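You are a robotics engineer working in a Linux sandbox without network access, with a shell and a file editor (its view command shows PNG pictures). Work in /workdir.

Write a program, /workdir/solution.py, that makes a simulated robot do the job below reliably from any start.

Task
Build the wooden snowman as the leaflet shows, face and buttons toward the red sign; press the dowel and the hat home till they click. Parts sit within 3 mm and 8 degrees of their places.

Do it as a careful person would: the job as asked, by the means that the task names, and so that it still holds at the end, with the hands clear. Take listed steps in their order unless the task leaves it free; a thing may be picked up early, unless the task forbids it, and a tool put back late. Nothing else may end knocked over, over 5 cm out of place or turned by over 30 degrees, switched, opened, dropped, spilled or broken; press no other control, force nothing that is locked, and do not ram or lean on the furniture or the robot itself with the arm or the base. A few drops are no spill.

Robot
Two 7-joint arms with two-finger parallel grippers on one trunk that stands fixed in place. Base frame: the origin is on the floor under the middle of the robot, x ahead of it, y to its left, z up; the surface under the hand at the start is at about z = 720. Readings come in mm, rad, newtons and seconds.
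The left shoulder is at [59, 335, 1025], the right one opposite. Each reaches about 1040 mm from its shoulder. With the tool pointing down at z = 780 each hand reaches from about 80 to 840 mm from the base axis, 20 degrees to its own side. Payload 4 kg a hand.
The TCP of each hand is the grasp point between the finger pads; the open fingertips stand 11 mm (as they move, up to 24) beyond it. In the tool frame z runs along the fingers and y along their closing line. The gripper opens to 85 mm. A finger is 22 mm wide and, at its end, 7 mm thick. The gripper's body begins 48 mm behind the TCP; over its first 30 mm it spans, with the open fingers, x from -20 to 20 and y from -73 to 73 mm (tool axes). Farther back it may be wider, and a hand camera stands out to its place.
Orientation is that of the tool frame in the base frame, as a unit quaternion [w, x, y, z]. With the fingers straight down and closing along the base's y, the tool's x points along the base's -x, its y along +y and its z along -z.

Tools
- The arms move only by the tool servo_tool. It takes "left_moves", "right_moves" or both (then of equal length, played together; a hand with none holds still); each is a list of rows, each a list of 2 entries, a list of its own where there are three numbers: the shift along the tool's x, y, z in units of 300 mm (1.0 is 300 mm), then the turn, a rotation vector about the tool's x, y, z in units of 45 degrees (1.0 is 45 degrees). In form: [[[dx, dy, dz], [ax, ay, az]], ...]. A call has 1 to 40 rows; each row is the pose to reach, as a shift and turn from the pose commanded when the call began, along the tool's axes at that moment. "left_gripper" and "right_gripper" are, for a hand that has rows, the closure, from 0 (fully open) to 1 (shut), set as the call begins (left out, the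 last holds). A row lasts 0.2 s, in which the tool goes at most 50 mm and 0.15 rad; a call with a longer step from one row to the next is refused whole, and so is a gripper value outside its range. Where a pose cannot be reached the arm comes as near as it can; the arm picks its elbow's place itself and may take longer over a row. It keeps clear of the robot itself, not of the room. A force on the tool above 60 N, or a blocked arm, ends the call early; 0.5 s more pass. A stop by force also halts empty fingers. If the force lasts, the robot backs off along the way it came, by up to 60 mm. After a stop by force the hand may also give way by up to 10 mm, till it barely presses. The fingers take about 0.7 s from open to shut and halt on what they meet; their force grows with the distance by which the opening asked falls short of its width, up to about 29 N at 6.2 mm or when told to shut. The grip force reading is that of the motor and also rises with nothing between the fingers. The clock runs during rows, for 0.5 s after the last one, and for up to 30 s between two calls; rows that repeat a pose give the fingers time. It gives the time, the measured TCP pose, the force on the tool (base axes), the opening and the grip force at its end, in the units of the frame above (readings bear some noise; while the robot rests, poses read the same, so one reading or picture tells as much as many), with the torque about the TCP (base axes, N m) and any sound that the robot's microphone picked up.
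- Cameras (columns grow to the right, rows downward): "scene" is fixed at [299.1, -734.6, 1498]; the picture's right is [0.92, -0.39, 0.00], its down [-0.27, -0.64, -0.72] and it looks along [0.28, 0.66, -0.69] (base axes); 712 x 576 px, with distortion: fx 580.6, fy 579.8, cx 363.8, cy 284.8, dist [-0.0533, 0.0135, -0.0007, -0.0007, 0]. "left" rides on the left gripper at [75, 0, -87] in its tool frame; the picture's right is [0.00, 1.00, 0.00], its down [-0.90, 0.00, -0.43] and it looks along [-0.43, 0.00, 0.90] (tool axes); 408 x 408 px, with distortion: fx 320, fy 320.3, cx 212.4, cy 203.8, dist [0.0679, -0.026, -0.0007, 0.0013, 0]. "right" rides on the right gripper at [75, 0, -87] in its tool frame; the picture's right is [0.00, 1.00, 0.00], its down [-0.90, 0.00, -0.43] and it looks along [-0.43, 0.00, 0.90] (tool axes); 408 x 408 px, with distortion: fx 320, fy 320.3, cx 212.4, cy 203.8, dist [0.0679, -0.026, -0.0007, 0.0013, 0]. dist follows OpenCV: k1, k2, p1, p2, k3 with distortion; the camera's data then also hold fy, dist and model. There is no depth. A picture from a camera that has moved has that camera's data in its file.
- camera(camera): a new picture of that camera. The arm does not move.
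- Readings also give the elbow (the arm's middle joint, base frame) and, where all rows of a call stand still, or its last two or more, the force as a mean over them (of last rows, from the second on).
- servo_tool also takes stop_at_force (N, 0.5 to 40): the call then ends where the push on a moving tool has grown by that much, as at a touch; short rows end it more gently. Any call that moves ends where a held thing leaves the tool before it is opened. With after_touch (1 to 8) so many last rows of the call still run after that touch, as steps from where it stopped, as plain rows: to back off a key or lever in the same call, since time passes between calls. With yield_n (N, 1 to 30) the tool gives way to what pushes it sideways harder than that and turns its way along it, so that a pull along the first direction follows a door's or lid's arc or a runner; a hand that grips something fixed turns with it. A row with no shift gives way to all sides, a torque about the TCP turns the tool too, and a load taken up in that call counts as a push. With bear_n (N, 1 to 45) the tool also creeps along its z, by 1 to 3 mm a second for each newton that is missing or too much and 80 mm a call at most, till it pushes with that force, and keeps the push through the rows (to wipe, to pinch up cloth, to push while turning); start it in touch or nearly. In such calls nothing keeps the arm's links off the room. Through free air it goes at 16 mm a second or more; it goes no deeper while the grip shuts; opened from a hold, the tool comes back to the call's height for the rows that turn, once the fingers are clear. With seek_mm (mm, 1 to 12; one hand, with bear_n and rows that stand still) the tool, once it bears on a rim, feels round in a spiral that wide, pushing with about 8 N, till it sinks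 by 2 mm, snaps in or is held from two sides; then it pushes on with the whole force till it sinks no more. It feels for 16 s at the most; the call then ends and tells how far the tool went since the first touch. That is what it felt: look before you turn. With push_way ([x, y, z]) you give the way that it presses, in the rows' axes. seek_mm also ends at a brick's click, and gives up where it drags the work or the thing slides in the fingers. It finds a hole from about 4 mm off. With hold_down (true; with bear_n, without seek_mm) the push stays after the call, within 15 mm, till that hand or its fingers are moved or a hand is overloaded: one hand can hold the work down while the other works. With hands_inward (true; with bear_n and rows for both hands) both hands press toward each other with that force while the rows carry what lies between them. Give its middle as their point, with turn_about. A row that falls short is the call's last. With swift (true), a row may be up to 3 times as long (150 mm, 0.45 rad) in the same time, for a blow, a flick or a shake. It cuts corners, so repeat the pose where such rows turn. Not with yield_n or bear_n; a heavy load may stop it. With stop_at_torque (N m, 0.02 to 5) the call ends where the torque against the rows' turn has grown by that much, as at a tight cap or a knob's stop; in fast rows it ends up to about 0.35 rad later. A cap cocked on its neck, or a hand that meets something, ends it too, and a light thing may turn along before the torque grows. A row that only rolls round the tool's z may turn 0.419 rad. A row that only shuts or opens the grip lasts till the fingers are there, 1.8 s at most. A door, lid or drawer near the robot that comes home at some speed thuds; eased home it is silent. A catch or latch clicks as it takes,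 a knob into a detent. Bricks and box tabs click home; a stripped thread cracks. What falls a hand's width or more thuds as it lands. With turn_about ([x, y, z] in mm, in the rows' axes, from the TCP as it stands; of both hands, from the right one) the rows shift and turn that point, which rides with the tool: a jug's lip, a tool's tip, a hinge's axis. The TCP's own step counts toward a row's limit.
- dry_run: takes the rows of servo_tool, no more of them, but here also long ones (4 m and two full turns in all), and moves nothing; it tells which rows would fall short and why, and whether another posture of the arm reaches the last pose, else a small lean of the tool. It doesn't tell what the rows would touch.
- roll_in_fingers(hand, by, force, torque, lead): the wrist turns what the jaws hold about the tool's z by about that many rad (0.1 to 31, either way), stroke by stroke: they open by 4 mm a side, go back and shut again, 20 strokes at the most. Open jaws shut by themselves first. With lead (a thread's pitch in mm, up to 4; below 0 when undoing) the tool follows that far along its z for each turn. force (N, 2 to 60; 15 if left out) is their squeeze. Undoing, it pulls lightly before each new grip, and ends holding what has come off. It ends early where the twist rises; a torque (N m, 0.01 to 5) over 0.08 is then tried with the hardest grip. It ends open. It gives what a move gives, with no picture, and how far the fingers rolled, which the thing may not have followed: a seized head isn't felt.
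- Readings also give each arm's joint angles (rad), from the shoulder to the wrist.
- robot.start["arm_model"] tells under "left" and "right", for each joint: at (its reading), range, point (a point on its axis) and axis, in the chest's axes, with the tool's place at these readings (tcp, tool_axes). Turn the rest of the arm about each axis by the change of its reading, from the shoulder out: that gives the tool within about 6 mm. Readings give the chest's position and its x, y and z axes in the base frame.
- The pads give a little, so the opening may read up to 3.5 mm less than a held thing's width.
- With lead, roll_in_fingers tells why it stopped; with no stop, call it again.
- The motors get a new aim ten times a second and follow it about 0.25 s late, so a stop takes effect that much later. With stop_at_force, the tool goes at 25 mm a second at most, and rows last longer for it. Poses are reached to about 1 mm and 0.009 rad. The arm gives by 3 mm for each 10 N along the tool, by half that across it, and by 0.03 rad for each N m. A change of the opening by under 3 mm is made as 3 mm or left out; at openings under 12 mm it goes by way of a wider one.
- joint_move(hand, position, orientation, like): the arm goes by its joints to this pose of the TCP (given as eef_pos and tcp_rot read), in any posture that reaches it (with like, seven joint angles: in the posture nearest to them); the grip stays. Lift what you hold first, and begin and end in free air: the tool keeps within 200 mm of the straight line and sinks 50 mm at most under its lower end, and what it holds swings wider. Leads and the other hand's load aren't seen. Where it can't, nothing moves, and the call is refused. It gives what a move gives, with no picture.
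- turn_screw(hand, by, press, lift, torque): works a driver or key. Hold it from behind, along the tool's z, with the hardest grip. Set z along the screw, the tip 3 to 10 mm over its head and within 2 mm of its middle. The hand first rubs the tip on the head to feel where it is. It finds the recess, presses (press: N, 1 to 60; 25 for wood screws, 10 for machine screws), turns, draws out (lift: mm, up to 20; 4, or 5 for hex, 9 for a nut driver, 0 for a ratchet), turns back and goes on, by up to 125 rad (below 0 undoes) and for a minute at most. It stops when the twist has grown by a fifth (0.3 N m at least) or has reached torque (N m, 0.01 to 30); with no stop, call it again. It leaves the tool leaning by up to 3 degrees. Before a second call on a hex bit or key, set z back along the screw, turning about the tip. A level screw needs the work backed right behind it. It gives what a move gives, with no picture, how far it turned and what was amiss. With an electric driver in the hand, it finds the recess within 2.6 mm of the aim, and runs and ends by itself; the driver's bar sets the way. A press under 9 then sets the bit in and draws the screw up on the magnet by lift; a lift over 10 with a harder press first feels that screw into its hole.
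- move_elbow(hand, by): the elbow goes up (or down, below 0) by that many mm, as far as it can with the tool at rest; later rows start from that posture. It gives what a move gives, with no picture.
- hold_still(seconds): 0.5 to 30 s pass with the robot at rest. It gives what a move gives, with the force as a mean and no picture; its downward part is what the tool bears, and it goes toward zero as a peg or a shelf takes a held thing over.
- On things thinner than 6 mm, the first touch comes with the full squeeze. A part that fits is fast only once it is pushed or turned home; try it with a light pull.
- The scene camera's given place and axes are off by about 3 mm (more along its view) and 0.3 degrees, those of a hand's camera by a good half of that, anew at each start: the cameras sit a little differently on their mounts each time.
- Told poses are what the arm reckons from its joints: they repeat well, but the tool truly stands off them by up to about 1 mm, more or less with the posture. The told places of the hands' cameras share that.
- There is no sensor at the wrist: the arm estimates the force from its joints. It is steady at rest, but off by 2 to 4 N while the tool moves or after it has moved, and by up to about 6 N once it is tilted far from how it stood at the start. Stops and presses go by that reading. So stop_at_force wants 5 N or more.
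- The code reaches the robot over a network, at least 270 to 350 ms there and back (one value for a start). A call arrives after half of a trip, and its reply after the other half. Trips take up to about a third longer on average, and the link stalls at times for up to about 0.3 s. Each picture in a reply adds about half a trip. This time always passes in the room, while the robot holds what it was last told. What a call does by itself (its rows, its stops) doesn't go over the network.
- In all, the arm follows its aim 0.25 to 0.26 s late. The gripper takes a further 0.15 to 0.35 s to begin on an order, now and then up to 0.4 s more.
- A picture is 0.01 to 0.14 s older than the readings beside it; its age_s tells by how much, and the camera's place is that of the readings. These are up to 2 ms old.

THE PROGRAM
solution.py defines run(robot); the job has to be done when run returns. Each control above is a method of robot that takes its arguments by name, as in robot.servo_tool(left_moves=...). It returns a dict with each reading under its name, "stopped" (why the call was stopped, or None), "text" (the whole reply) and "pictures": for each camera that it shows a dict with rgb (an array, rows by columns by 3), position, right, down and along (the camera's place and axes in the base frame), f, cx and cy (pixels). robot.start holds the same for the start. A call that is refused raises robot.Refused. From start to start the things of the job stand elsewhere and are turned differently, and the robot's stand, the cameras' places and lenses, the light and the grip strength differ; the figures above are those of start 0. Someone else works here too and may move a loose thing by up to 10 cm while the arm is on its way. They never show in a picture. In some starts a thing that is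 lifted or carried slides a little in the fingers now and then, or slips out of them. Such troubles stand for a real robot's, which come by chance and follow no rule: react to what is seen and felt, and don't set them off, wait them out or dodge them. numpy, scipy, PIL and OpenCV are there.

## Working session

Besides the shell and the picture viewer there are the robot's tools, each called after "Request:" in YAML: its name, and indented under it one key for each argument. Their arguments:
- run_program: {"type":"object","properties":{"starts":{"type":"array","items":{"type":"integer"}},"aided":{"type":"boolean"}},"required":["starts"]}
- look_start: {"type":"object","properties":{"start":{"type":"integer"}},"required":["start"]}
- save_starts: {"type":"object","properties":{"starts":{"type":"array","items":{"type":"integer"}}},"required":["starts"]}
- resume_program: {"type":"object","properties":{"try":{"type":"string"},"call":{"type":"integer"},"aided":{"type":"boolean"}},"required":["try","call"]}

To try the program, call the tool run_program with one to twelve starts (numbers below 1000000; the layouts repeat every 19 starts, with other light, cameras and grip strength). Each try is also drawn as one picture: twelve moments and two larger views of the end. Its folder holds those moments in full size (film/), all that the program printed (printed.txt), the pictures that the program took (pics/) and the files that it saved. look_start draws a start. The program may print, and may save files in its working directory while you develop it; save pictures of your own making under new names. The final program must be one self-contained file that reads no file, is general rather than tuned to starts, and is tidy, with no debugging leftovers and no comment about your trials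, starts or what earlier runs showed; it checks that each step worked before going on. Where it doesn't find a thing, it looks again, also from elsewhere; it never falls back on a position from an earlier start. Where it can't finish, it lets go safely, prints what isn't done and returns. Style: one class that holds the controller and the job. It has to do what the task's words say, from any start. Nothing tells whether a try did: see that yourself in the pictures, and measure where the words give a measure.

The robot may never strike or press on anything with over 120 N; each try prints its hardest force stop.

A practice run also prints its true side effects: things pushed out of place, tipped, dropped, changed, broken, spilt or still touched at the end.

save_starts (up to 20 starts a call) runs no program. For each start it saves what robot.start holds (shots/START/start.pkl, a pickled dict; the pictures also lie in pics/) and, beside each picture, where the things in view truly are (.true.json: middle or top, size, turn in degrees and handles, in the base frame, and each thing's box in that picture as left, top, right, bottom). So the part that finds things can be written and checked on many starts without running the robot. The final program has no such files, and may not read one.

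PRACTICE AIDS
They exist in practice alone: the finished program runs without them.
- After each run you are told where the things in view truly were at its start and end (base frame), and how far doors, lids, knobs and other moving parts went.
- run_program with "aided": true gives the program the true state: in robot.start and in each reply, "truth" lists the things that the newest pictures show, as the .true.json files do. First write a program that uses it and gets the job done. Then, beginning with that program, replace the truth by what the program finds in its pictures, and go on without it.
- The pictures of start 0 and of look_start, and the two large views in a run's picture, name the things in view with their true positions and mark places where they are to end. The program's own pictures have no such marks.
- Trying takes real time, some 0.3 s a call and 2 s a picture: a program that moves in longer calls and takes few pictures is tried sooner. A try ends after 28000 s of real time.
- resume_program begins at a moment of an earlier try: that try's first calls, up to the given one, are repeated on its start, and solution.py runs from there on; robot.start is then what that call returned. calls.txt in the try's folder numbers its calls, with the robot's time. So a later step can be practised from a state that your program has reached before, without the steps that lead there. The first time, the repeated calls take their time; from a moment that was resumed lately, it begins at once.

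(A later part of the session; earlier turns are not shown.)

```bash
cd /workdir; cat simout/d.txt | tail -30; wc -l src/*.py; cat src/a_geometry.py src/b_parts.py
```

```text
  235 src/a_geometry.py
  193 src/b_parts.py
  389 src/c_vision.py
  285 src/e_motion.py
  211 src/f_look.py
  590 src/g_job.py
    4 src/z_run.py
 1907 total
"""Builds the wooden snowman of the leaflet with two arms and their hand cameras.

Lengths are in mm and angles in degrees, joint angles apart. A pose is a 4 x 4 matrix in the base frame.
Every part has its z along its bore or peg and goes home along its -z; its x is the snowman's front.
"""
import contextlib
import itertools
import math
from types import SimpleNamespace as Record

import cv2
import numpy as np
from scipy.spatial.transform import Rotation

HANDS = ('left', 'right')
OTHER = {'left': 'right', 'right': 'left'}
SIDE = {'left': 1, 'right': -1}
X, Y, Z = np.eye(3)


# ---------------------------------------------------------------- poses

def pose(at=(0, 0, 0), axes=np.eye(3)):
    result = np.eye(4)
    result[:3, :3], result[:3, 3] = axes, at
    return result


def turn(vector):
    """The pose of a turn by a rotation vector."""
    return pose(axes=Rotation.from_rotvec(vector, degrees=True).as_matrix())


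def turn_of(frame):
    return Rotation.from_matrix(frame[..., :3, :3]).as_rotvec(degrees=True)


def place(frame):
    return frame[..., :3, 3]


def inverse(frame):
    return pose(-frame[:3, :3].T @ place(frame), frame[:3, :3].T)


def carried(frame, points):
    """Points given in a frame, or in each of several, as seen from outside it."""
    return points @ np.swapaxes(frame[..., :3, :3], -1, -2) + place(frame)[..., None, :]


def moved(frame, by):
    return pose(by) @ frame


def raised(frame, height):
    return moved(frame, Z * max(0, height - place(frame)[2]))


def turned(frame, vector, about=None):
    about = place(frame) if about is None else about
    return pose(about) @ turn(vector) @ pose(-about) @ frame


def norm(vector):
    return np.linalg.norm(vector, axis=-1)


def unit(vector):
    return vector / (norm(vector)[..., None] + 1e-12)


def wrapped(angle):
    return (angle + 180) % 360 - 180


def bearing(vector):
    return math.degrees(math.atan2(vector[1], vector[0]))


def heading(azimuth, elevation=0):
    a, e = math.radians(azimuth), math.radians(elevation)
    return np.array([math.cos(a) * math.cos(e), math.sin(a) * math.cos(e), math.sin(e)])


def swing(start, end):
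    """The rotation vector of the shortest turn from one direction to another."""
    axis = np.cross(start, end)
    return unit(axis) * math.degrees(math.atan2(norm(axis), start @ end))


def along(at, z_axis, x_near=X):
    """The pose at a point with this z axis and its x axis as near as can be to x_near."""
    z_axis = unit(np.asarray(z_axis, float))
    y_axis = np.cross(z_axis, x_near)
    y_axis = unit(y_axis if norm(y_axis) > 1e-6 else np.cross(z_axis, Y))
    return pose(at, np.column_stack([np.cross(y_axis, z_axis), y_axis, z_axis]))


def line(start, end, step, laps=0):
    """Tool poses on a straight way, in steps that one row can make, with so many added rolls about the fingers."""
    lean = swing(start[:3, 2], end[:3, 2])
    roll = turn_of(inverse(turned(start, lean)) @ end)[2] + 360 * laps
    shift = place(end) - place(start)
    count = max(1, math.ceil(norm(shift) / step), math.ceil(math.hypot(norm(lean), roll) / min(8, 1 + step / 3)))
    return [moved(turned(start, lean * k), shift * k) @ turn(Z * roll * k) for k in np.arange(1, count + 1) / count]


def viewpoint(target, distance, axes, rise=8):
    """The tool pose with these axes whose camera has a point so far off, so many degrees over the picture's middle."""
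    ray = turn(Y * rise)[:3, :3] @ CAMERA_WAY
    return pose(target - axes @ (CAMERA_AT + ray * distance), axes)


DOWN = turn(Y * 180)


def tool(at, azimuth=0, tilt=0, roll=0):
    """A tool pose whose fingers lean toward an azimuth; its camera is below at roll 0 and on top at 180."""
    return pose(at) @ turn(Z * azimuth) @ turn(Y * -tilt) @ DOWN @ turn(Z * roll)


# ---------------------------------------------------------------- arm and gripper

FULL_OPENING = 85.0
CAMERA_AT = np.array([75.0, 0, -87])
CAMERA_WAY = unit(np.array([-0.43, 0, 0.903]))
EASY_JOINTS = np.array([-0.3, 0.55, -0.65, 1.45, 0.35, 1.33, 0])


def arm_of(model, chest):
    axes = unit(np.array(model['axis']) @ chest[:3, :3].T)
    cross = np.array([np.cross(np.eye(3), axis) for axis in axes])
    at_tool = chest @ pose(model['tcp'], Rotation.from_matrix(np.array(model['tool_axes']).T).as_matrix())
    return Record(zero=np.array(model['at']), limits=np.array(model['range']), axes=axes, cross=cross,
                  points=carried(chest, np.array(model['point'])), tool=at_tool)


def forward(arm, joints):
    """The tool's pose, and a point on each joint's axis with its direction, for one posture or many."""
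    batch = joints.shape[:-1]
    rotation, offset = np.broadcast_to(np.eye(3), batch + (3, 3)), np.zeros(batch + (3,))
    points, axes = np.empty(batch + (7, 3)), np.empty(batch + (7, 3))
    for i in range(7):
        points[..., i, :] = rotation @ arm.points[i] + offset
        axes[..., i, :] = rotation @ arm.axes[i]
        angle = (joints[..., i] - arm.zero[i])[..., None, None]
        cross = arm.cross[i]
        rotation = rotation @ (np.eye(3) + np.sin(angle) * cross + (1 - np.cos(angle)) * (cross @ cross))
        offset = points[..., i, :] - rotation @ arm.points[i]
    frame = np.zeros(batch + (4, 4))
    frame[..., :3, :3], frame[..., :3, 3], frame[..., 3, 3] = rotation, offset, 1
    return frame @ arm.tool, points, axes


def jacobian(frame, points, axes, length):
    levers = np.cross(axes, place(frame)[..., None, :] - points) / length
    return np.swapaxes(np.concatenate([levers, axes], -1), -1, -2)


def joint_step(arm, joints, goal, pull=0.0):
    """The least change of the joints toward a pose, drawn toward an easy posture by pull; and the miss."""
    frame, points, axes = forward(arm, joints)
    rotation = goal[..., :3, :3] @ np.swapaxes(frame[..., :3, :3], -1, -2)
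    miss = np.concatenate([(place(goal) - place(frame)) / 300, np.radians(turn_of(rotation))], -1)
    jac = jacobian(frame, points, axes, 300)
    flipped = np.swapaxes(jac, -1, -2)
    solver = flipped @ np.linalg.inv(jac @ flipped + 1e-4 * np.eye(6))
    drift = (pull * (EASY_JOINTS - joints) * [1, 1, 1, 1, 0.2, 1, 0])[..., None]
    change = (solver @ (miss[..., None] - jac @ drift) + drift)[..., 0]
    return change * np.minimum(1, 0.3 / (abs(change).max(-1, keepdims=True) + 1e-9)), norm(miss)


def joint_room(arm, joints):
    """How far the nearest joint is from its limit, the straight elbow counting as one."""
    room = np.minimum(joints - arm.limits[:, 0], arm.limits[:, 1] - joints).min(-1)
    return np.minimum(room, joints[..., 3] - 0.3)


def cramp(room):
    """The cost of working with so little room for the joints."""
    return 200 * np.maximum(0.4 - room, 0)


def postures(arm, goals):
    """An easy posture for each of the tool poses, and the room that its joints have (below 0: out of reach)."""
    goals = np.array(goals)
    joints = np.tile(EASY_JOINTS, (len(goals), 1))
    for _ in range(12):
        frame = forward(arm, joints)[0]
        roll = turn_of(np.swapaxes(frame[:, :3, :3], 1, 2) @ goals[:, :3, :3])[:, 2]
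        joints[:, 6] += np.radians(roll) * np.sign(arm.axes[6] @ arm.tool[:3, 2])
        joints += joint_step(arm, joints, goals)[0]
    for pull in [0.25] * 25 + [0] * 5:
        change, miss = joint_step(arm, joints, goals, pull)
        joints += change
    joints = np.radians(wrapped(np.degrees(joints)))
    return joints, np.where(miss < 2e-3, joint_room(arm, joints), -1)


def followed(arm, joints, path):
    """The postures by which the servo follows a path, or None where it cannot."""
    result, least = [], min(0.03, joint_room(arm, joints) - 0.01)
    for goal in path:
        for _ in range(3):
            change, miss = joint_step(arm, joints, goal)
            joints = joints + change
        if miss > 5e-3 or joint_room(arm, joints) < least:
            return None
        result.append(joints)
    return np.array(result)


def fingertip(opening):
    """How far the fingertips stand beyond the TCP."""
    return math.sqrt(57.5 ** 2 - (opening / 2 - 5.7) ** 2) - 32.8


def gripper_balls(opening):
    """Balls (x, y, z, radius) in the tool frame that cover the fingers, the gripper, its camera and the wrist."""
    tip, half = fingertip(opening), opening / 2
    balls = [(0, 0, -69, 20), (0, 0, -110, 42), (0, 0, -150, 46), (-45, 0, -115, 16), (75, 0, -87, 22),
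             (55, 0, -108, 16), (0, 0, -200, 46), (0, 0, -250, 46), (0, 0, -305, 52)]
    for side in (1, -1):
        balls += [(x, side * (half + 3.5), tip - back, 3.5) for x in (-7.5, 0, 7.5) for back in (3.5, 14, 25)]
        balls += [(0, side * (half + 13), tip - 44, 14), (0, side * (half / 2 + 26), -42, 18),
                  (0, side * (50 + half / 10), -62, 20), (0, side * 25, -69, 20), (45, side * 22, -162, 27)]
    return np.array(balls)


def arm_balls(arm, joints, in_tool):
    """The balls that cover the hand, with what it holds, and the forearm in each posture."""
    frame, points, _ = forward(arm, joints)
    share = np.linspace(0.15, 1, 6)[:, None]
    forearm = points[..., 5:6, :] * (1 - share) + points[..., 3:4, :] * share
    return np.concatenate([carried(frame, in_tool[:, :3]), forearm], -2), np.r_[in_tool[:, 3], [52] * len(share)]


# ---------------------------------------------------------------- the kit's parts

RING = np.array([heading(a) for a in np.arange(0, 360, 7.5)])
TABLE, BOARD, LEAFLET_SLANT = 720.0, 726.0, 26.0
ARM_ELEVATION, TAILS, TAILS_WIDTH = 25.0, -145.0, 20.5
SIGN_AT = pose((44, 0, 17))


def lathe(*profile):
    """Points of a convex body of revolution with these (z, radius) rings."""
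    return np.concatenate([RING * radius + Z * z for z, radius in profile])


def rod(radius, start, end, chamfer):
    return lathe((start, radius - chamfer), (start + chamfer, radius), (end - chamfer, radius),
                 (end, radius - chamfer))


def box(frame, *half):
    return carried(frame, np.array(list(itertools.product((-1, 1), repeat=3))) * half)


def mark(at, normal, radius):
    """A round dark place on a surface: a hole or a dot of paint."""
    return Record(frame=along(at, normal), radius=radius)


def dot(ball_radius, azimuth, elevation, radius):
    way = heading(azimuth, elevation)
    return mark(way * math.sqrt(ball_radius ** 2 - radius ** 2), way, radius)


def bore(half, radius):
    return [mark(Z * half, Z, radius), mark(-Z * half, -Z, radius)]


def shape(colour, radius, half, solids, marks=(), **traits):
    """A part's model. girth bounds it about its axis from wide_from on; raised is its middle's height on its rest;
    a soft part is held at a width, a round one may sit at any turn about its axis, a reversible one either way up.
    It counts as seen when the share `sure` of its outline fits."""
    usual = dict(girth=radius, wide_from=-half, width=2 * radius, raised=None, soft=False, round=False,
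                 reversible=False, shown=(-math.inf, math.inf), sure=0.5)
    return Record(colour=colour, radius=radius, half=half, solids=solids, marks=marks, **{**usual, **traits})


def ball(radius, half, dots):
    rings = [(z, math.sqrt(radius ** 2 - z ** 2)) for z in half * np.sin(np.linspace(-1, 1, 17)) / math.sin(1)]
    return shape('white', radius, half, [lathe(*rings)], bore(half, 5.65) + [dot(radius, *spot) for spot in dots],
                 round=not dots, reversible=not dots)


def twig():
    branches = [carried(along(Z * 19, (0, side * 10.5, 8)), rod(1.9, 0, 13.2, 0.4)) for side in (1, -1)]
    return shape('brown', 3.25, 32, [rod(3.25, -32.3, 31.3, 0.8)] + branches, girth=11, wide_from=17, raised=16,
                 sure=0.65)


def scarf():
    ring = lathe(*[(4 * math.sin(a), 20 * math.cos(a)) for a in np.linspace(-1.3, 1.3, 11)])
    tails = [box(turn(Z * (TAILS + a)) @ pose(X * 22), 8, 3.5, 2) for a in (13, -13)]
    return shape('red', 20, 4, [ring] + tails, bore(4, 5.5), soft=True, width=36.5)


def cut(part, low, high):
    """The stretch of a part that shows between two places on its axis."""
    solids = [np.clip(solid, (-math.inf, -math.inf, low), (math.inf, math.inf, high)) for solid in part.solids]
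    return Record(**{**vars(part), 'solids': solids, 'shown': (low + 0.1, high - 0.1)})


def squashed(part, way, width):
    """A soft part as it looks when it is squeezed to a width along a direction of its own."""
    squeeze = pose(axes=np.eye(3) + (width / (2 * part.radius) - 1) * np.outer(way, way))
    return Record(**{**vars(part), 'solids': [carried(squeeze, solid) for solid in part.solids],
                     'marks': [Record(frame=squeeze @ spot.frame, radius=spot.radius) for spot in part.marks]})


PARTS = {
    'stand': shape('wood', 52, 10, [lathe((10, 50.5))], [mark(Z * 10, Z, 5.2)]),
    'sign': shape('red', 7, 7, [box(pose(), 1.5, 24, 7)], girth=24),
    'dowel': shape('wood', 4.85, 78, [rod(4.85, -78, 78, 1)], round=True, reversible=True),
    'large ball': ball(28, 23, []),
    'buttoned ball': ball(23, 19, [(90, ARM_ELEVATION, 3.7), (-90, ARM_ELEVATION, 3.7),
                                   (0, 24, 2.5), (0, 0, 2.5), (0, -24, 2.5)]),
    'scarf': scarf(),
    'head': ball(19, 16, [(0, 0, 3.5), (24, 25, 2.0), (-24, 25, 2.0), (37, -20, 1.3), (-37, -20, 1.3),
                          (19, -32, 1.3), (-19, -32, 1.3), (0, -35, 1.3)]),
    'brim': shape('dark', 23, 2.5, [rod(23, -2.5, 2.5, 0.5)], bore(2.5, 6), raised=11.5, round=True, reversible=True),
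    'crown': shape('dark', 14.8, 13, [rod(14.5, -13, 13, 1), rod(14.8, -13, -6, 0.2)], round=True, sure=0.62),
    'nose': shape('orange', 5.5, 20, [lathe((-8.3, 5.5), (4.5, 5.5), (20.5, 1.5)), rod(3.2, -19.4, -7, 0.8)],
                  raised=16, sure=0.7),
    'left twig': twig(),
    'right twig': twig(),
}
STANDING_DOWEL, DOWEL_TOP = cut(PARTS['dowel'], -48, 80), cut(PARTS['dowel'], 58, 80)

# The leaflet's steps: the height of each stacked part over the stand's middle, and for each plugged part its host,
# the direction of its socket and how far its middle lies from the host's.
STACKED = {'dowel': 74, 'large ball': 33, 'buttoned ball': 75, 'scarf': 98, 'head': 118, 'brim': 136.5, 'crown': 152}
PLUGGED = {'nose': ('head', heading(0), 27), 'left twig': ('buttoned ball', heading(-90, ARM_ELEVATION), 40),
           'right twig': ('buttoned ball', heading(90, ARM_ELEVATION), 40)}
STEPS = [*STACKED, *PLUGGED]
HOSTS = {**dict.fromkeys(STACKED, 'dowel'), 'dowel': 'stand', **{name: entry[0] for name, entry in PLUGGED.items()}}
PRESSED, FACING, TWIGS = ('dowel', 'crown'), ('buttoned ball', 'scarf', 'head'), ('left twig', 'right twig')
SOCKET_DEPTH = 13.0

# How far a part that has a front may be turned before it is set right.
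LEEWAY = {'buttoned ball': 2.5, 'scarf': 4, 'head': 3}

# What the kit's parts rest on at first, as upright cylinders on the board: radius and height.
RESTS = {'dowel': (12.5, 30), 'brim': (18, 9), 'nose': (19, 16), 'left twig': (27, 16), 'right twig': (27, 16)}


def distance_from(part, frame, points):
    """How far points lie outside the cylinders, or the ball, that hold a part."""
    local = (points - place(frame)) @ frame[:3, :3]
    out, up = norm(local[..., :2]), local[..., 2]
    gap = np.minimum(*(np.hypot(np.maximum(out - radius, 0), up - np.clip(up, low, part.half))
                       for radius, low in ((part.radius, -part.half), (part.girth, part.wide_from))))
    return np.maximum(gap, norm(local) - part.radius) if part.colour == 'white' else gap


def balls_of(part, frame):
    """Balls (x, y, z, radius) that cover a part."""
    size = min(part.girth, part.half)
    centres = RING[::6] * (part.girth - size) if part.girth > part.half else \
        np.outer(np.linspace(-1, 1, 9) * (part.half - size), Z)
    return np.column_stack([carried(frame, centres), np.full(len(centres), size)])


def solids_of(part, frame):
    return [carried(frame, solid) for solid in part.solids]


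def underside(part, frame):
    """The height of a part's lowest point."""
    return min(solid[:, 2].min() for solid in solids_of(part, frame))


def restings(name):
    """The ways in which a part may rest over the origin, the usual one first: (model, poses)."""
    part = PARTS[name]
    standing = [pose(Z * (BOARD + part.half))]

    def lying(height, yaws):
        return [along(Z * (BOARD + height), heading(yaw), Z) for yaw in yaws]
    if name in PLUGGED:
        return [(part, lying(height, range(0, 360, 10))) for height in (part.raised, part.radius)]
    return {'dowel': [(STANDING_DOWEL, standing), (part, lying(part.radius, range(0, 180, 4)))],
            'scarf': [(part, [standing[0] @ turn(Z * yaw) for yaw in range(0, 360, 15)])],
            'brim': [(part, [pose(Z * (BOARD + PARTS['brim'].raised))]), (part, standing)],
            'crown': [(part, standing), (part, lying(part.radius, range(0, 180, 15)))]}.get(name, [(part, standing)])


def righted(name, frame):
    """Of the poses in which a part looks the same, the one whose z, or for a plugged part whose x, is most up."""
    if name == 'nose' or name in ('dowel', 'crown') and abs(frame[2, 2]) < 0.5:
        return along(place(frame), frame[:3, 2], Z)
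    if name in PLUGGED:
        return frame if frame[2, 0] > 0 else frame @ turn(Z * 180)
    if frame[2, 2] < 0 and (PARTS[name].reversible or name == 'scarf'):
        return frame @ turn(heading(TAILS) * 180)
    return frame


def holds(name, on_rest, under_head):
    """The ways to take a part: (pose of the fingertips' middle in its frame, how far short of it they may stay, cost).

    A plugged part is taken with a corner of the fingertips between the posts of its rest. The nose shoots out of
    a grip on its cone, so it goes into the head only from the board, where the pads can lie flat on its thick end.
    Under the head the scarf is taken by its tails."""
    def by_corner(at, below, tilt, roll, azimuth=0):
        return along((-below, 0, at), X, -Z) @ tool((0, 0, 0), azimuth, tilt, roll) @ pose(X * (11 if roll else -11))
    if name == 'nose':
        flat = [] if on_rest else [(by_corner(19.5, 4.5, tilt, 0), 1.5, 5 - tilt) for tilt in (0, 5)]
        return flat + [(by_corner(-6, 4.5, 45, roll, azimuth), 1.5, 20) for roll in (0, 180) for azimuth in (0, 180)]
    if name in TWIGS:
        return [(by_corner(6.3 - 3.5 * math.tan(math.radians(tilt)), 3.5, tilt, 180), 2.5, abs(tilt - 62))
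                for tilt in (57, 62, 66)] + [(by_corner(4, 3.5, 0, roll), 2.5, 20) for roll in (0, 180)]
    if under_head:
        return [(tool(heading(TAILS) * 22.5 - Z * 2.5, TAILS + 180, tilt, roll) @ pose(X * (-11 if roll else 11)), 1,
                 tilt + roll / 10) for tilt in (10, 17, 25, 35) for roll in (0, 180)]
    azimuths, aside = range(0, 360, 15), 5 if name in ('scarf', 'brim') else 0
    ways = [(0, tilt, 10) for tilt in range(0, 181, 15)]
    if name == 'scarf':
        azimuths = [TAILS + a + b for a in (0, 180) for b in range(-30, 31, 10)]
        ways = [(0, tilt, 10) for tilt in (0, 5, 10, 15)]
    elif name == 'dowel':
        ways = [(66, tilt, 10) for tilt in (0, 15, 30)] + [(-20, 60, 16), (-20, 75, 13), (-20, 90, 10)]
    return [(tool(Z * at, azimuth, tilt, roll) @ pose((np.sign(tilt) * (aside if roll else -aside), 0, 12)), spare,
             0.3 * min(tilt, 180 - tilt) + 10 * (roll == 0))
            for azimuth in azimuths for at, tilt, spare in ways for roll in (180, 0)]
```

```bash
cd /workdir; cat src/c_vision.py
```

```text
# ---------------------------------------------------------------- seeing

MOUNT = pose(CAMERA_AT, np.column_stack([Y, np.cross(CAMERA_WAY, Y), CAMERA_WAY]))
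BOARD_BLUE = np.array([71.0, 102.0, 141.5])
ALL_WAYS = [Z, -Z] + [heading(k * 137.508, math.degrees(math.asin(k / 450 - 1))) for k in np.arange(900) + 0.5]
FLOOR_PLAN = np.stack(np.broadcast_arrays(np.arange(300, 1000, 3.0), np.arange(-700, 700, 3.0)[:, None], 0), -1)


def project(view, points):
    local = (points - place(view.camera)) @ view.camera[:3, :3]
    x, y = np.moveaxis(local[..., :2] / np.maximum(local[..., 2:], 1), -1, 0)
    k1, k2, p1, p2, k3 = view.dist
    r = np.minimum(x * x + y * y, 2)
    radial = 1 + r * (k1 + r * (k2 + r * k3))
    bent = np.stack([x * radial + 2 * p1 * x * y + p2 * (r + 2 * x * x),
                     y * radial + p1 * (r + 2 * y * y) + 2 * p2 * x * y], -1)
    return bent * view.focal + view.centre


def rays(view, pixels):
    ideal = (np.asarray(pixels, float).reshape(-1, 1, 2) - view.centre) / view.focal
    flat = cv2.undistortPoints(ideal, np.eye(3), view.dist).reshape(-1, 2)
    return unit(np.column_stack([flat, np.ones(len(flat))]) @ view.camera[:3, :3].T)


def on_level(view, pixels, height):
    """Where the rays through some pixels meet a level plane."""
    ways, eye = rays(view, pixels), place(view.camera)
    return eye + ways * ((height - eye[2]) / np.minimum(ways[:, 2:], -1e-3))


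def sample(image, pixels):
    grid = pixels.astype(np.float32).reshape(len(pixels), -1, 2)
    return cv2.remap(image, grid, None, cv2.INTER_LINEAR).reshape(pixels.shape[:-1] + image.shape[2:])


def covered(view, solids, grow):
    """A view in which what these solids hide is marked as unseen."""
    free = view.free.copy()
    for solid in solids:
        if ((solid - place(view.camera)) @ view.camera[:3, 2]).min() > 5:
            hull = cv2.convexHull(project(view, solid).round().astype(np.int32))
            cv2.fillConvexPoly(free, hull, 0)
            cv2.polylines(free, [hull], True, 0, 2 * grow)
    return Record(**{**vars(view), 'free': free})


def finger_solids(opening):
    tip, half = fingertip(opening), opening / 2
    return [solid for side in (1, -1) for solid in (
        box(pose((0, side * (half + 3.7), tip - 19)), 11.2, 3.9, 19.2),
        box(pose((0, side * (half + 14), tip - 48)), 14, 14, 16))]


def balance(rgb, gains):
    """Gains that give the project board its own blue; the ones so far where too little of it shows.

    Without any so far, the board is taken to be what is bluest."""
    colours = cv2.resize(rgb, (102, 102), interpolation=cv2.INTER_AREA).reshape(-1, 3).astype(float)
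    so_far = colours * (1 if gains is None else gains)
    blueness = so_far[:, 2] / (so_far[:, 0] + 8)
    blue = colours[blueness > (0.85 * np.percentile(blueness, 92) if gains is None else 1.45)]
    if len(blue) < 0.08 * len(colours):
        return gains
    return BOARD_BLUE / np.median(blue[blue.sum(1) >= np.median(blue.sum(1))], axis=0)


def make_view(picture, hand, at_tool, mount, opening, gains):
    view = Record(hand=hand, tool=at_tool, camera=at_tool @ mount, dist=np.array(picture['dist'], float),
                  focal=np.array([picture['f'], picture['fy']]), centre=np.array([picture['cx'], picture['cy']]),
                  image=(picture['rgb'] * gains).astype(np.float32), maps={})
    view.free = np.pad(np.ones(np.array(view.image.shape[:2]) - 6, np.float32), 3)
    return covered(view, [carried(at_tool, solid) for solid in finger_solids(opening)], 4)


def ramp(values, none, full):
    return np.clip((values - none) / (full - none), 0, 1)


def likeness(view, colour):
    """How much each pixel has a colour, from 0 to 1."""
    if not view.maps:
        r, g, b = np.moveaxis(cv2.GaussianBlur(view.image, (0, 0), 0.7), -1, 0)
        light = (r + g + b) / 3
        warm, rosy, sallow = np.array([r - b, r - g, g - b]) / (3 * light + 30)
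        plain = ramp(abs(warm + 0.015), 0.09, 0.06)
        view.maps.update({
            'light': light,
            'white': plain * ramp(light, 85, 125),
            'paper': plain * ramp(light, 60, 80),
            'dark': ramp(light, 90, 72) * ramp(abs(warm + 0.02), 0.13, 0.09),
            'red': ramp(rosy, 0.08, 0.16) * ramp(sallow, 0.085, 0.055),
            'orange': ramp(warm, 0.1, 0.2) * ramp(rosy, 0.08, 0.13) * ramp(sallow, 0.03, 0.07),
            'brown': ramp(rosy, -0.01, 0.04) * ramp(rosy, 0.22, 0.17) * ramp(light, 130, 105),
            'wood': ramp(warm, -0.02, 0.07) * ramp(light, 60, 90) * ramp(rosy, 0.14, 0.1),
            'green': ramp(-rosy, 0.04, 0.1) * ramp(sallow, 0.0, 0.05),
            'blue': ramp(-warm, 0.1, 0.16)})
    return view.maps[colour]


def outline(part, frame, view):
    """Points of a part that lie on its outline or on a mark's rim in a view, with their normals there."""
    points, normals, kinds = [], [], []
    hulls = []
    for solid in part.solids:
        pixels = project(view, carried(frame, solid)).astype(np.float32)
        order = cv2.convexHull(pixels, returnPoints=False)[:, 0]
        hulls.append((solid[np.r_[order, order[0]]], pixels[np.r_[order, order[0]]]))
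    for corners, pixels in hulls:
        run = np.r_[0, np.cumsum(norm(np.diff(pixels, axis=0)) + 1e-6)]
        stops = np.arange(0, run[-1], max(2.0, run[-1] / 240))
        edge = np.searchsorted(run, stops, 'right') - 1
        share = ((stops - run[edge]) / np.diff(run)[edge])[:, None]
        way = pixels[edge + 1] - pixels[edge]
        there = pixels[edge] + way * share
        on_part = corners[edge] * (1 - share) + corners[edge + 1] * share
        keep = (on_part[:, 2] > part.shown[0]) & (on_part[:, 2] < part.shown[1])
        for _, other in hulls:
            if other is not pixels:
                keep &= [cv2.pointPolygonTest(other, (float(u), float(v)), True) < -1.5 for u, v in there]
        points.append(on_part[keep])
        normals.append(unit(way[:, ::-1] * [1, -1])[keep])
        kinds.append(np.zeros(keep.sum()))
    for spot in part.marks:
        where = frame @ spot.frame
        if where[:3, 2] @ unit(place(view.camera) - place(where)) > 0.3:
            rim = carried(spot.frame, RING[::max(1, round(5 / spot.radius))] * spot.radius)
            pixels = project(view, carried(frame, rim))
            way = np.roll(pixels, 1, 0) - np.roll(pixels, -1, 0)
            points.append(rim)
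            normals.append(unit(way[:, ::-1] * [1, -1]))
            kinds.append(np.ones(len(rim)))
    return np.concatenate(points), np.concatenate(normals), np.concatenate(kinds) > 0


def edges(part, frame, view, reach):
    """The picture's edges within some pixels of the part's outline."""
    points, normals, is_mark = outline(part, frame, view)
    pixels = project(view, carried(frame, points))
    seen = sample(view.free, pixels) > 0.99
    points, normals, is_mark, pixels = points[seen], normals[seen], is_mark[seen], pixels[seen]
    if not len(points):
        return Record(view=view, points=points, normals=normals, is_mark=is_mark, pixels=pixels, tried=0)
    steps = np.arange(-reach - 1.5, reach + 1.6, 0.5)
    lines = pixels[:, None] + normals[:, None] * steps[:, None]
    sideways = normals[:, None, ::-1] * [0.8, -0.8]
    colours = sum(sample(view.image, lines + sideways * k) for k in (-1, 0, 1)) / 3
    change = colours[:, 4:] - colours[:, :-4]
    strength = np.where(is_mark[:, None], np.maximum(change.sum(-1), 0) / math.sqrt(3), norm(change))
    offsets = steps[2:-2]
    peaks = (strength[:, 1:-1] >= strength[:, :-2]) & (strength[:, 1:-1] > strength[:, 2:])
    merit = peaks * np.sqrt(strength[:, 1:-1]) * np.exp(-0.5 * (offsets[1:-1] / reach) ** 2)
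    own = sample(likeness(view, part.colour), lines)
    merit *= 0.25 + np.where(is_mark[:, None], 0, np.maximum(own[:, :-6] - own[:, 6:], 0))
    best, rows = merit.argmax(1) + 1, np.arange(len(points))
    before, top, after = (strength[rows, best + k] for k in (-1, 0, 1))
    offset = offsets[best] + 0.25 * (after - before) / np.maximum(2 * top - before - after, 1e-3)
    good = (merit.max(1) > 0) & (top > 9)
    return Record(view=view, points=points[good], normals=normals[good], is_mark=is_mark[good],
                  pixels=(pixels + normals * offset[:, None])[good], tried=len(points))


def misses(found, frame):
    """By how many pixels the edges lie outside the outline of a part at this pose."""
    return ((found.pixels - project(found.view, carried(frame, found.points))) * found.normals).sum(-1)


def nudged(frame, change, axes):
    return moved(turned(frame, axes @ change[3:6]), axes @ change[:3])


def solve(residuals, spread, start, scale):
    """Robust least squares; each unknown is expected at zero within its spread."""
    values = np.array(start, float)
    free = np.flatnonzero(spread)
    for _ in range(3):
        now = residuals(values)
        slopes = np.column_stack([(residuals(values + 0.01 * np.eye(len(values))[i]) - now) / 0.01 for i in free])
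        weighted = slopes.T / (1 + (now / scale) ** 2) ** 2
        prior = 1 / spread[free] ** 2
        values[free] -= np.linalg.solve(weighted @ slopes + np.diag(prior), weighted @ now + prior * values[free])
    return values


def fit(part, frame, views, spread, axes=np.eye(3), reaches=(9, 6, 4, 2.5, 1.5)):
    """The pose near a guess at which a part's outline meets the edges, and the share of the outline that does.

    spread tells how far the guess may be off: three shifts and three turns, along the given axes."""
    spread, change = np.r_[spread, 0.5, 0.6], np.zeros(8)
    for reach in reaches:
        found = [edges(part, nudged(frame, change, axes), view, reach) for view in views]
        if sum(len(f.points) for f in found) < 12:
            return frame, 0.0

        def residuals(values):
            trial = nudged(frame, values, axes)
            return np.concatenate([misses(f, trial) - np.where(f.is_mark, values[7], values[6]) for f in found])
        weight = min(1, 40 * len(views) / sum(len(f.points) for f in found))
        change = solve(residuals, spread * math.sqrt(weight), change, reach * 0.7)
    return nudged(frame, change, axes), (abs(residuals(change)) < 1).sum() / sum(f.tried for f in found)


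def window(image, corner, size):
    """A cut of an image that is zero beyond its border."""
    return cv2.warpAffine(image, np.float32([[1, 0, -corner[0]], [0, 1, -corner[1]]]), tuple(int(n) for n in size))


def match(part, frame, view, reach, level=True):
    """Slides a part's silhouette by up to so many pixels to where its colour lies inside and not around it.

    Gives how well it fits there (None where too little of it shows) and the pose, shifted on its level or
    else across the line of sight."""
    eye = place(view.camera)
    solids = solids_of(part, frame)[:1 if part.colour == 'orange' else None]
    if min(((solid - eye) @ view.camera[:3, 2]).min() for solid in solids) < 30:
        return None, frame
    pixels = [project(view, solid) for solid in solids]
    band = max(3, round(4 * view.focal[0] / norm(place(frame) - eye)))
    corner = np.floor(np.concatenate(pixels).min(0)) - band - 2
    size = (np.concatenate(pixels).max(0) - corner + band + 3).astype(int)
    inside = np.zeros(size[::-1], np.float32)
    for hull in pixels:
        cv2.fillConvexPoly(inside, cv2.convexHull(((hull - corner) * 16).astype(np.int32)), 1, shift=4)
    around = cv2.dilate(inside, cv2.getStructuringElement(cv2.MORPH_ELLIPSE, (2 * band + 1,) * 2)) - inside
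    free = window(view.free, corner - reach, size + 2 * reach)
    colour = window(likeness(view, part.colour), corner - reach, size + 2 * reach) * free
    seen = [cv2.matchTemplate(free, kernel, cv2.TM_CCORR) for kernel in (inside, around)]
    within, without = (cv2.matchTemplate(colour, kernel, cv2.TM_CCORR) / (area + 1)
                       for kernel, area in zip((inside, around), seen))
    shown = np.minimum(seen[0] / inside.sum(), seen[1] / around.sum() * 1.3)
    scores = (within - without) * ramp(shown, 0.1, 0.5)
    row, column = np.unravel_index(scores.argmax(), scores.shape)
    if shown[row, column] < 0.3:
        return None, frame
    pixel = project(view, place(frame)) + [column - reach, row - reach]
    at = on_level(view, pixel, place(frame)[2]) if level else eye + rays(view, pixel) * norm(place(frame) - eye)
    return float(scores[row, column]), pose(at[0], frame[:3, :3])


def patches(part, view, height, count=6):
    """The places on a level where a view shows a patch of a part's colour and breadth."""
    depth = (place(view.camera)[2] - height) / max(0.5, -view.camera[2, 2])
    breadth = max(3.0, 2 * part.radius * view.focal[0] / depth)
    colour = likeness(view, part.colour) * view.free
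    stands_out = cv2.GaussianBlur(colour, (0, 0), breadth / 4) - 1.3 * cv2.GaussianBlur(colour, (0, 0), breadth * 0.8)
    spacing = int(min(max(breadth, part.half * view.focal[0] / depth), 40)) | 1
    rows, columns = np.nonzero((stands_out >= cv2.dilate(stands_out, np.ones((spacing, spacing)))) & (stands_out > 0.04))
    order = np.argsort(-stands_out[rows, columns])[:count]
    return on_level(view, np.column_stack([columns, rows])[order], height) if len(order) else []


def agreement(part, frame, views):
    """How well some views agree that a part lies at this pose."""
    scores = [score for score, _ in (match(part, frame, view, 2) for view in views) if score is not None]
    return (sum(scores) + max(scores)) / (len(scores) + 1) if scores else 0.0


def sightings(part, attitudes, views):
    """Where a part may lie in one of its attitudes: (score, pose), the likeliest first."""
    found = []
    for view in views:
        for at in patches(part, view, np.mean([place(frame)[2] for frame in attitudes])):
            reach = int(0.7 * max(part.half, part.radius) * view.focal[0] / norm(at - place(view.camera)))
            pixel = project(view, at)
            tries = [match(part, pose(on_level(view, pixel, place(frame)[2])[0], frame[:3, :3]), view, reach)
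                     for frame in attitudes]
            score, frame = max(tries, key=lambda entry: entry[0] or 0)
            if (score or 0) > 0.3:
                frame = match(part, frame, view, 6)[1]
                found.append((agreement(part, frame, views), frame))
    kept = []
    for score, frame in sorted(found, key=lambda entry: -entry[0]):
        if all(norm((place(frame) - place(other))[:2]) > 20 for _, other in kept):
            kept.append((score, frame))
    return kept


def mark_scores(part, frames, views):
    """For each pose of a ball, how much of its holes and dots falls on dark places of the pictures."""
    scores = np.zeros(len(frames))
    for view in views:
        eye, light = place(view.camera), likeness(view, 'light')
        scale = view.focal[0] / norm(place(frames[0]) - eye)
        kernel = cv2.getStructuringElement(cv2.MORPH_ELLIPSE, (int(14 * scale) | 1,) * 2)
        dark = cv2.GaussianBlur(1 - light / (cv2.morphologyEx(light, cv2.MORPH_CLOSE, kernel) + 1), (0, 0), 0.4 * scale)
        evidence = (np.minimum(dark, 0.6) - 0.15) * view.free
        for spot in part.marks:
            points = carried(frames @ spot.frame, np.vstack([np.zeros(3), RING[::12] * 0.55 * spot.radius]))
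            facing = ((frames[:, :3, :3] @ spot.frame[:3, 2]) * unit(eye - points[:, 0])).sum(-1)
            scores += sample(evidence, project(view, points)).mean(-1) * ramp(facing, 0.12, 0.45) * min(spot.radius, 3.5)
    return scores


def likeliest_turn(part, frame, views, ways):
    """The pose of a ball, its bore along one of these ways, that its marks tell; and its lead over all others.

    Where they tell nothing, it is the one most like the given pose."""
    axes = np.array([along(place(frame), way) for way in ways])
    bores = mark_scores(Record(marks=part.marks[:2]), axes, views) + 99 * (abs(axes[:, 2, 2]) > 0.9999)
    axes = axes[np.argsort(-bores)[:26]]
    frames = (axes[:, None] @ np.array([turn(Z * yaw) for yaw in range(0, 360, 360 if part.round else 4)])).reshape(-1, 4, 4)
    scores = mark_scores(part, frames, views) + 0.4 * (abs(frames[:, 2, 2]) > 0.999)
    scores -= norm(turn_of(inverse(frame) @ frames)) / 600
    best = frames[scores.argmax()]
    alike = abs(frames[:, :3, 2] @ best[:3, 2]) > 0.9 if part.round else norm(turn_of(inverse(best) @ frames)) < 25
    return best, scores.max() - scores[~alike].max(initial=0 if len(ways) > 2 else -9)


def banded(frame, views):
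    """The crown's pose with the green band at its lower end."""
    def green(end):
        band = carried(frame, RING * PARTS['crown'].radius + Z * end * 10)
        outward = RING @ frame[:3, :3].T
        return sum((sample(likeness(view, 'green') * view.free, project(view, band))
                    * ((outward * unit(place(view.camera) - band)).sum(-1) > 0.2)).sum() for view in views)
    return frame if green(-1) >= green(1) else frame @ turn(X * 180)


def crossing(points, views):
    """The point nearest to the lines of sight through one point for each view."""
    across = [np.eye(3) - np.outer(way, way) for way in (unit(p - place(view.camera)) for p, view in zip(points, views))]
    weights = np.array(across) + 1e-3 * np.eye(3)
    return np.linalg.solve(weights.sum(0), sum(weight @ point for weight, point in zip(weights, points)))


def recognised(part, guesses, views, spread, reach=30):
    """The best fit of a part that sets out from some guesses at its pose: (pose, share of its outline seen)."""
    tries = []
    for guess in guesses:
        found = [(view, *match(part, guess, view, reach)) for view in views]
        found = [(view, score, place(frame)) for view, score, frame in found if score is not None]
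        if found:
            seen, scores, points = zip(*found)
            tries.append((np.mean(scores), pose(crossing(points, seen), guess[:3, :3])))
    starts = [frame for score, frame in sorted(tries, key=lambda entry: -entry[0])[:3] if score > 0.3]
    fits = [(guesses[0], 0)] + [fit(part, frame, views, spread) for frame in starts + guesses * (len(guesses) == 1)]
    if len(guesses) == 1 and max(share for _, share in fits) < 0.75:
        fits += [fit(part, moved(guesses[0], 4 * way), views, spread) for way in (X, Y, -X, -Y)]
    return max(fits, key=lambda entry: entry[1])


def fitted_mount(views, stands):
    """The camera's mount, and the stand's place, at which the stand lies alike in all views."""
    found = [edges(PARTS['stand'], stand, view, 1.5) for view, stand in zip(views, stands)]
    middle = pose((*place(np.mean(stands, 0))[:2], BOARD + PARTS['stand'].half))

    def residuals(values):
        result = []
        for f, stand in zip(found, stands):
            f.view.camera = f.view.tool @ MOUNT @ nudged(pose(), values, np.eye(3))
            gaps = misses(f, pose(place(middle) + values[6:9], stand[:3, :3])) - np.where(f.is_mark, values[10], values[9])
            result.append(gaps * np.where(f.is_mark, 0.25, 0.15))
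        return np.concatenate(result)
    values = solve(residuals, np.array([1.6, 1.6, 2.5, 0.17, 0.17, 0.17, 9, 9, 0.2, 0.3, 0.6]), np.zeros(11), 10)
    return MOUNT @ nudged(pose(), values, np.eye(3)), place(middle) + values[6:9]


def from_above(views, colour, height):
    """Where on the floor plan the views show a colour at this height."""
    pixels = [project(view, FLOOR_PLAN + Z * height) for view in views]
    shown = sum(sample(likeness(view, colour) * view.free, at) for view, at in zip(views, pixels))
    return (shown > 0.5 * sum(sample(view.free, at) for view, at in zip(views, pixels)) + 0.1).astype(np.uint8)


def board_in(views):
    """The corners of the project board, or None if it is unseen."""
    blue = cv2.morphologyEx(from_above(views, 'blue', BOARD), cv2.MORPH_OPEN, np.ones((9, 9)))
    points = FLOOR_PLAN[blue > 0][:, :2].astype(np.float32)
    return cv2.boxPoints(cv2.minAreaRect(points)) if len(points) > 1000 else None


def leaflet_in(views):
    """The pose of the leaflet's sheet: at the middle of its foot, x into it, z up along it. None if unseen."""
    xs, ys = FLOOR_PLAN[0, :, 0], FLOOR_PLAN[:, 0, 1]
    paper = cv2.morphologyEx(from_above(views, 'paper', TABLE) * (xs > 500), cv2.MORPH_OPEN, np.ones((4, 4)))
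    count, labels, stats, _ = cv2.connectedComponentsWithStats(cv2.dilate(paper, np.ones((21, 1))))
    if count < 2 or stats[1:, cv2.CC_STAT_HEIGHT].max() < 80:
        return None
    sheet = (labels == 1 + stats[1:, cv2.CC_STAT_HEIGHT].argmax()) & (paper > 0)
    y, x = ys[sheet.any(1)], xs[sheet.argmax(1)][sheet.any(1)]
    slants = np.radians(np.arange(-20, 20.1, 0.5))
    depths = x - np.tan(slants)[:, None] * y
    votes = (abs(depths[:, :, None] - depths[:, None]) < 4).sum(-1)
    best, anchor = np.unravel_index(votes.argmax(), votes.shape)
    middle = np.mean(np.percentile(y[abs(depths[best] - depths[best, anchor]) < 6], [1, 99]))
    foot = (depths[best, anchor] + math.tan(slants[best]) * middle - 4, middle, TABLE)
    return pose(foot) @ turn(Z * -math.degrees(slants[best])) @ turn(Y * LEAFLET_SLANT)
```

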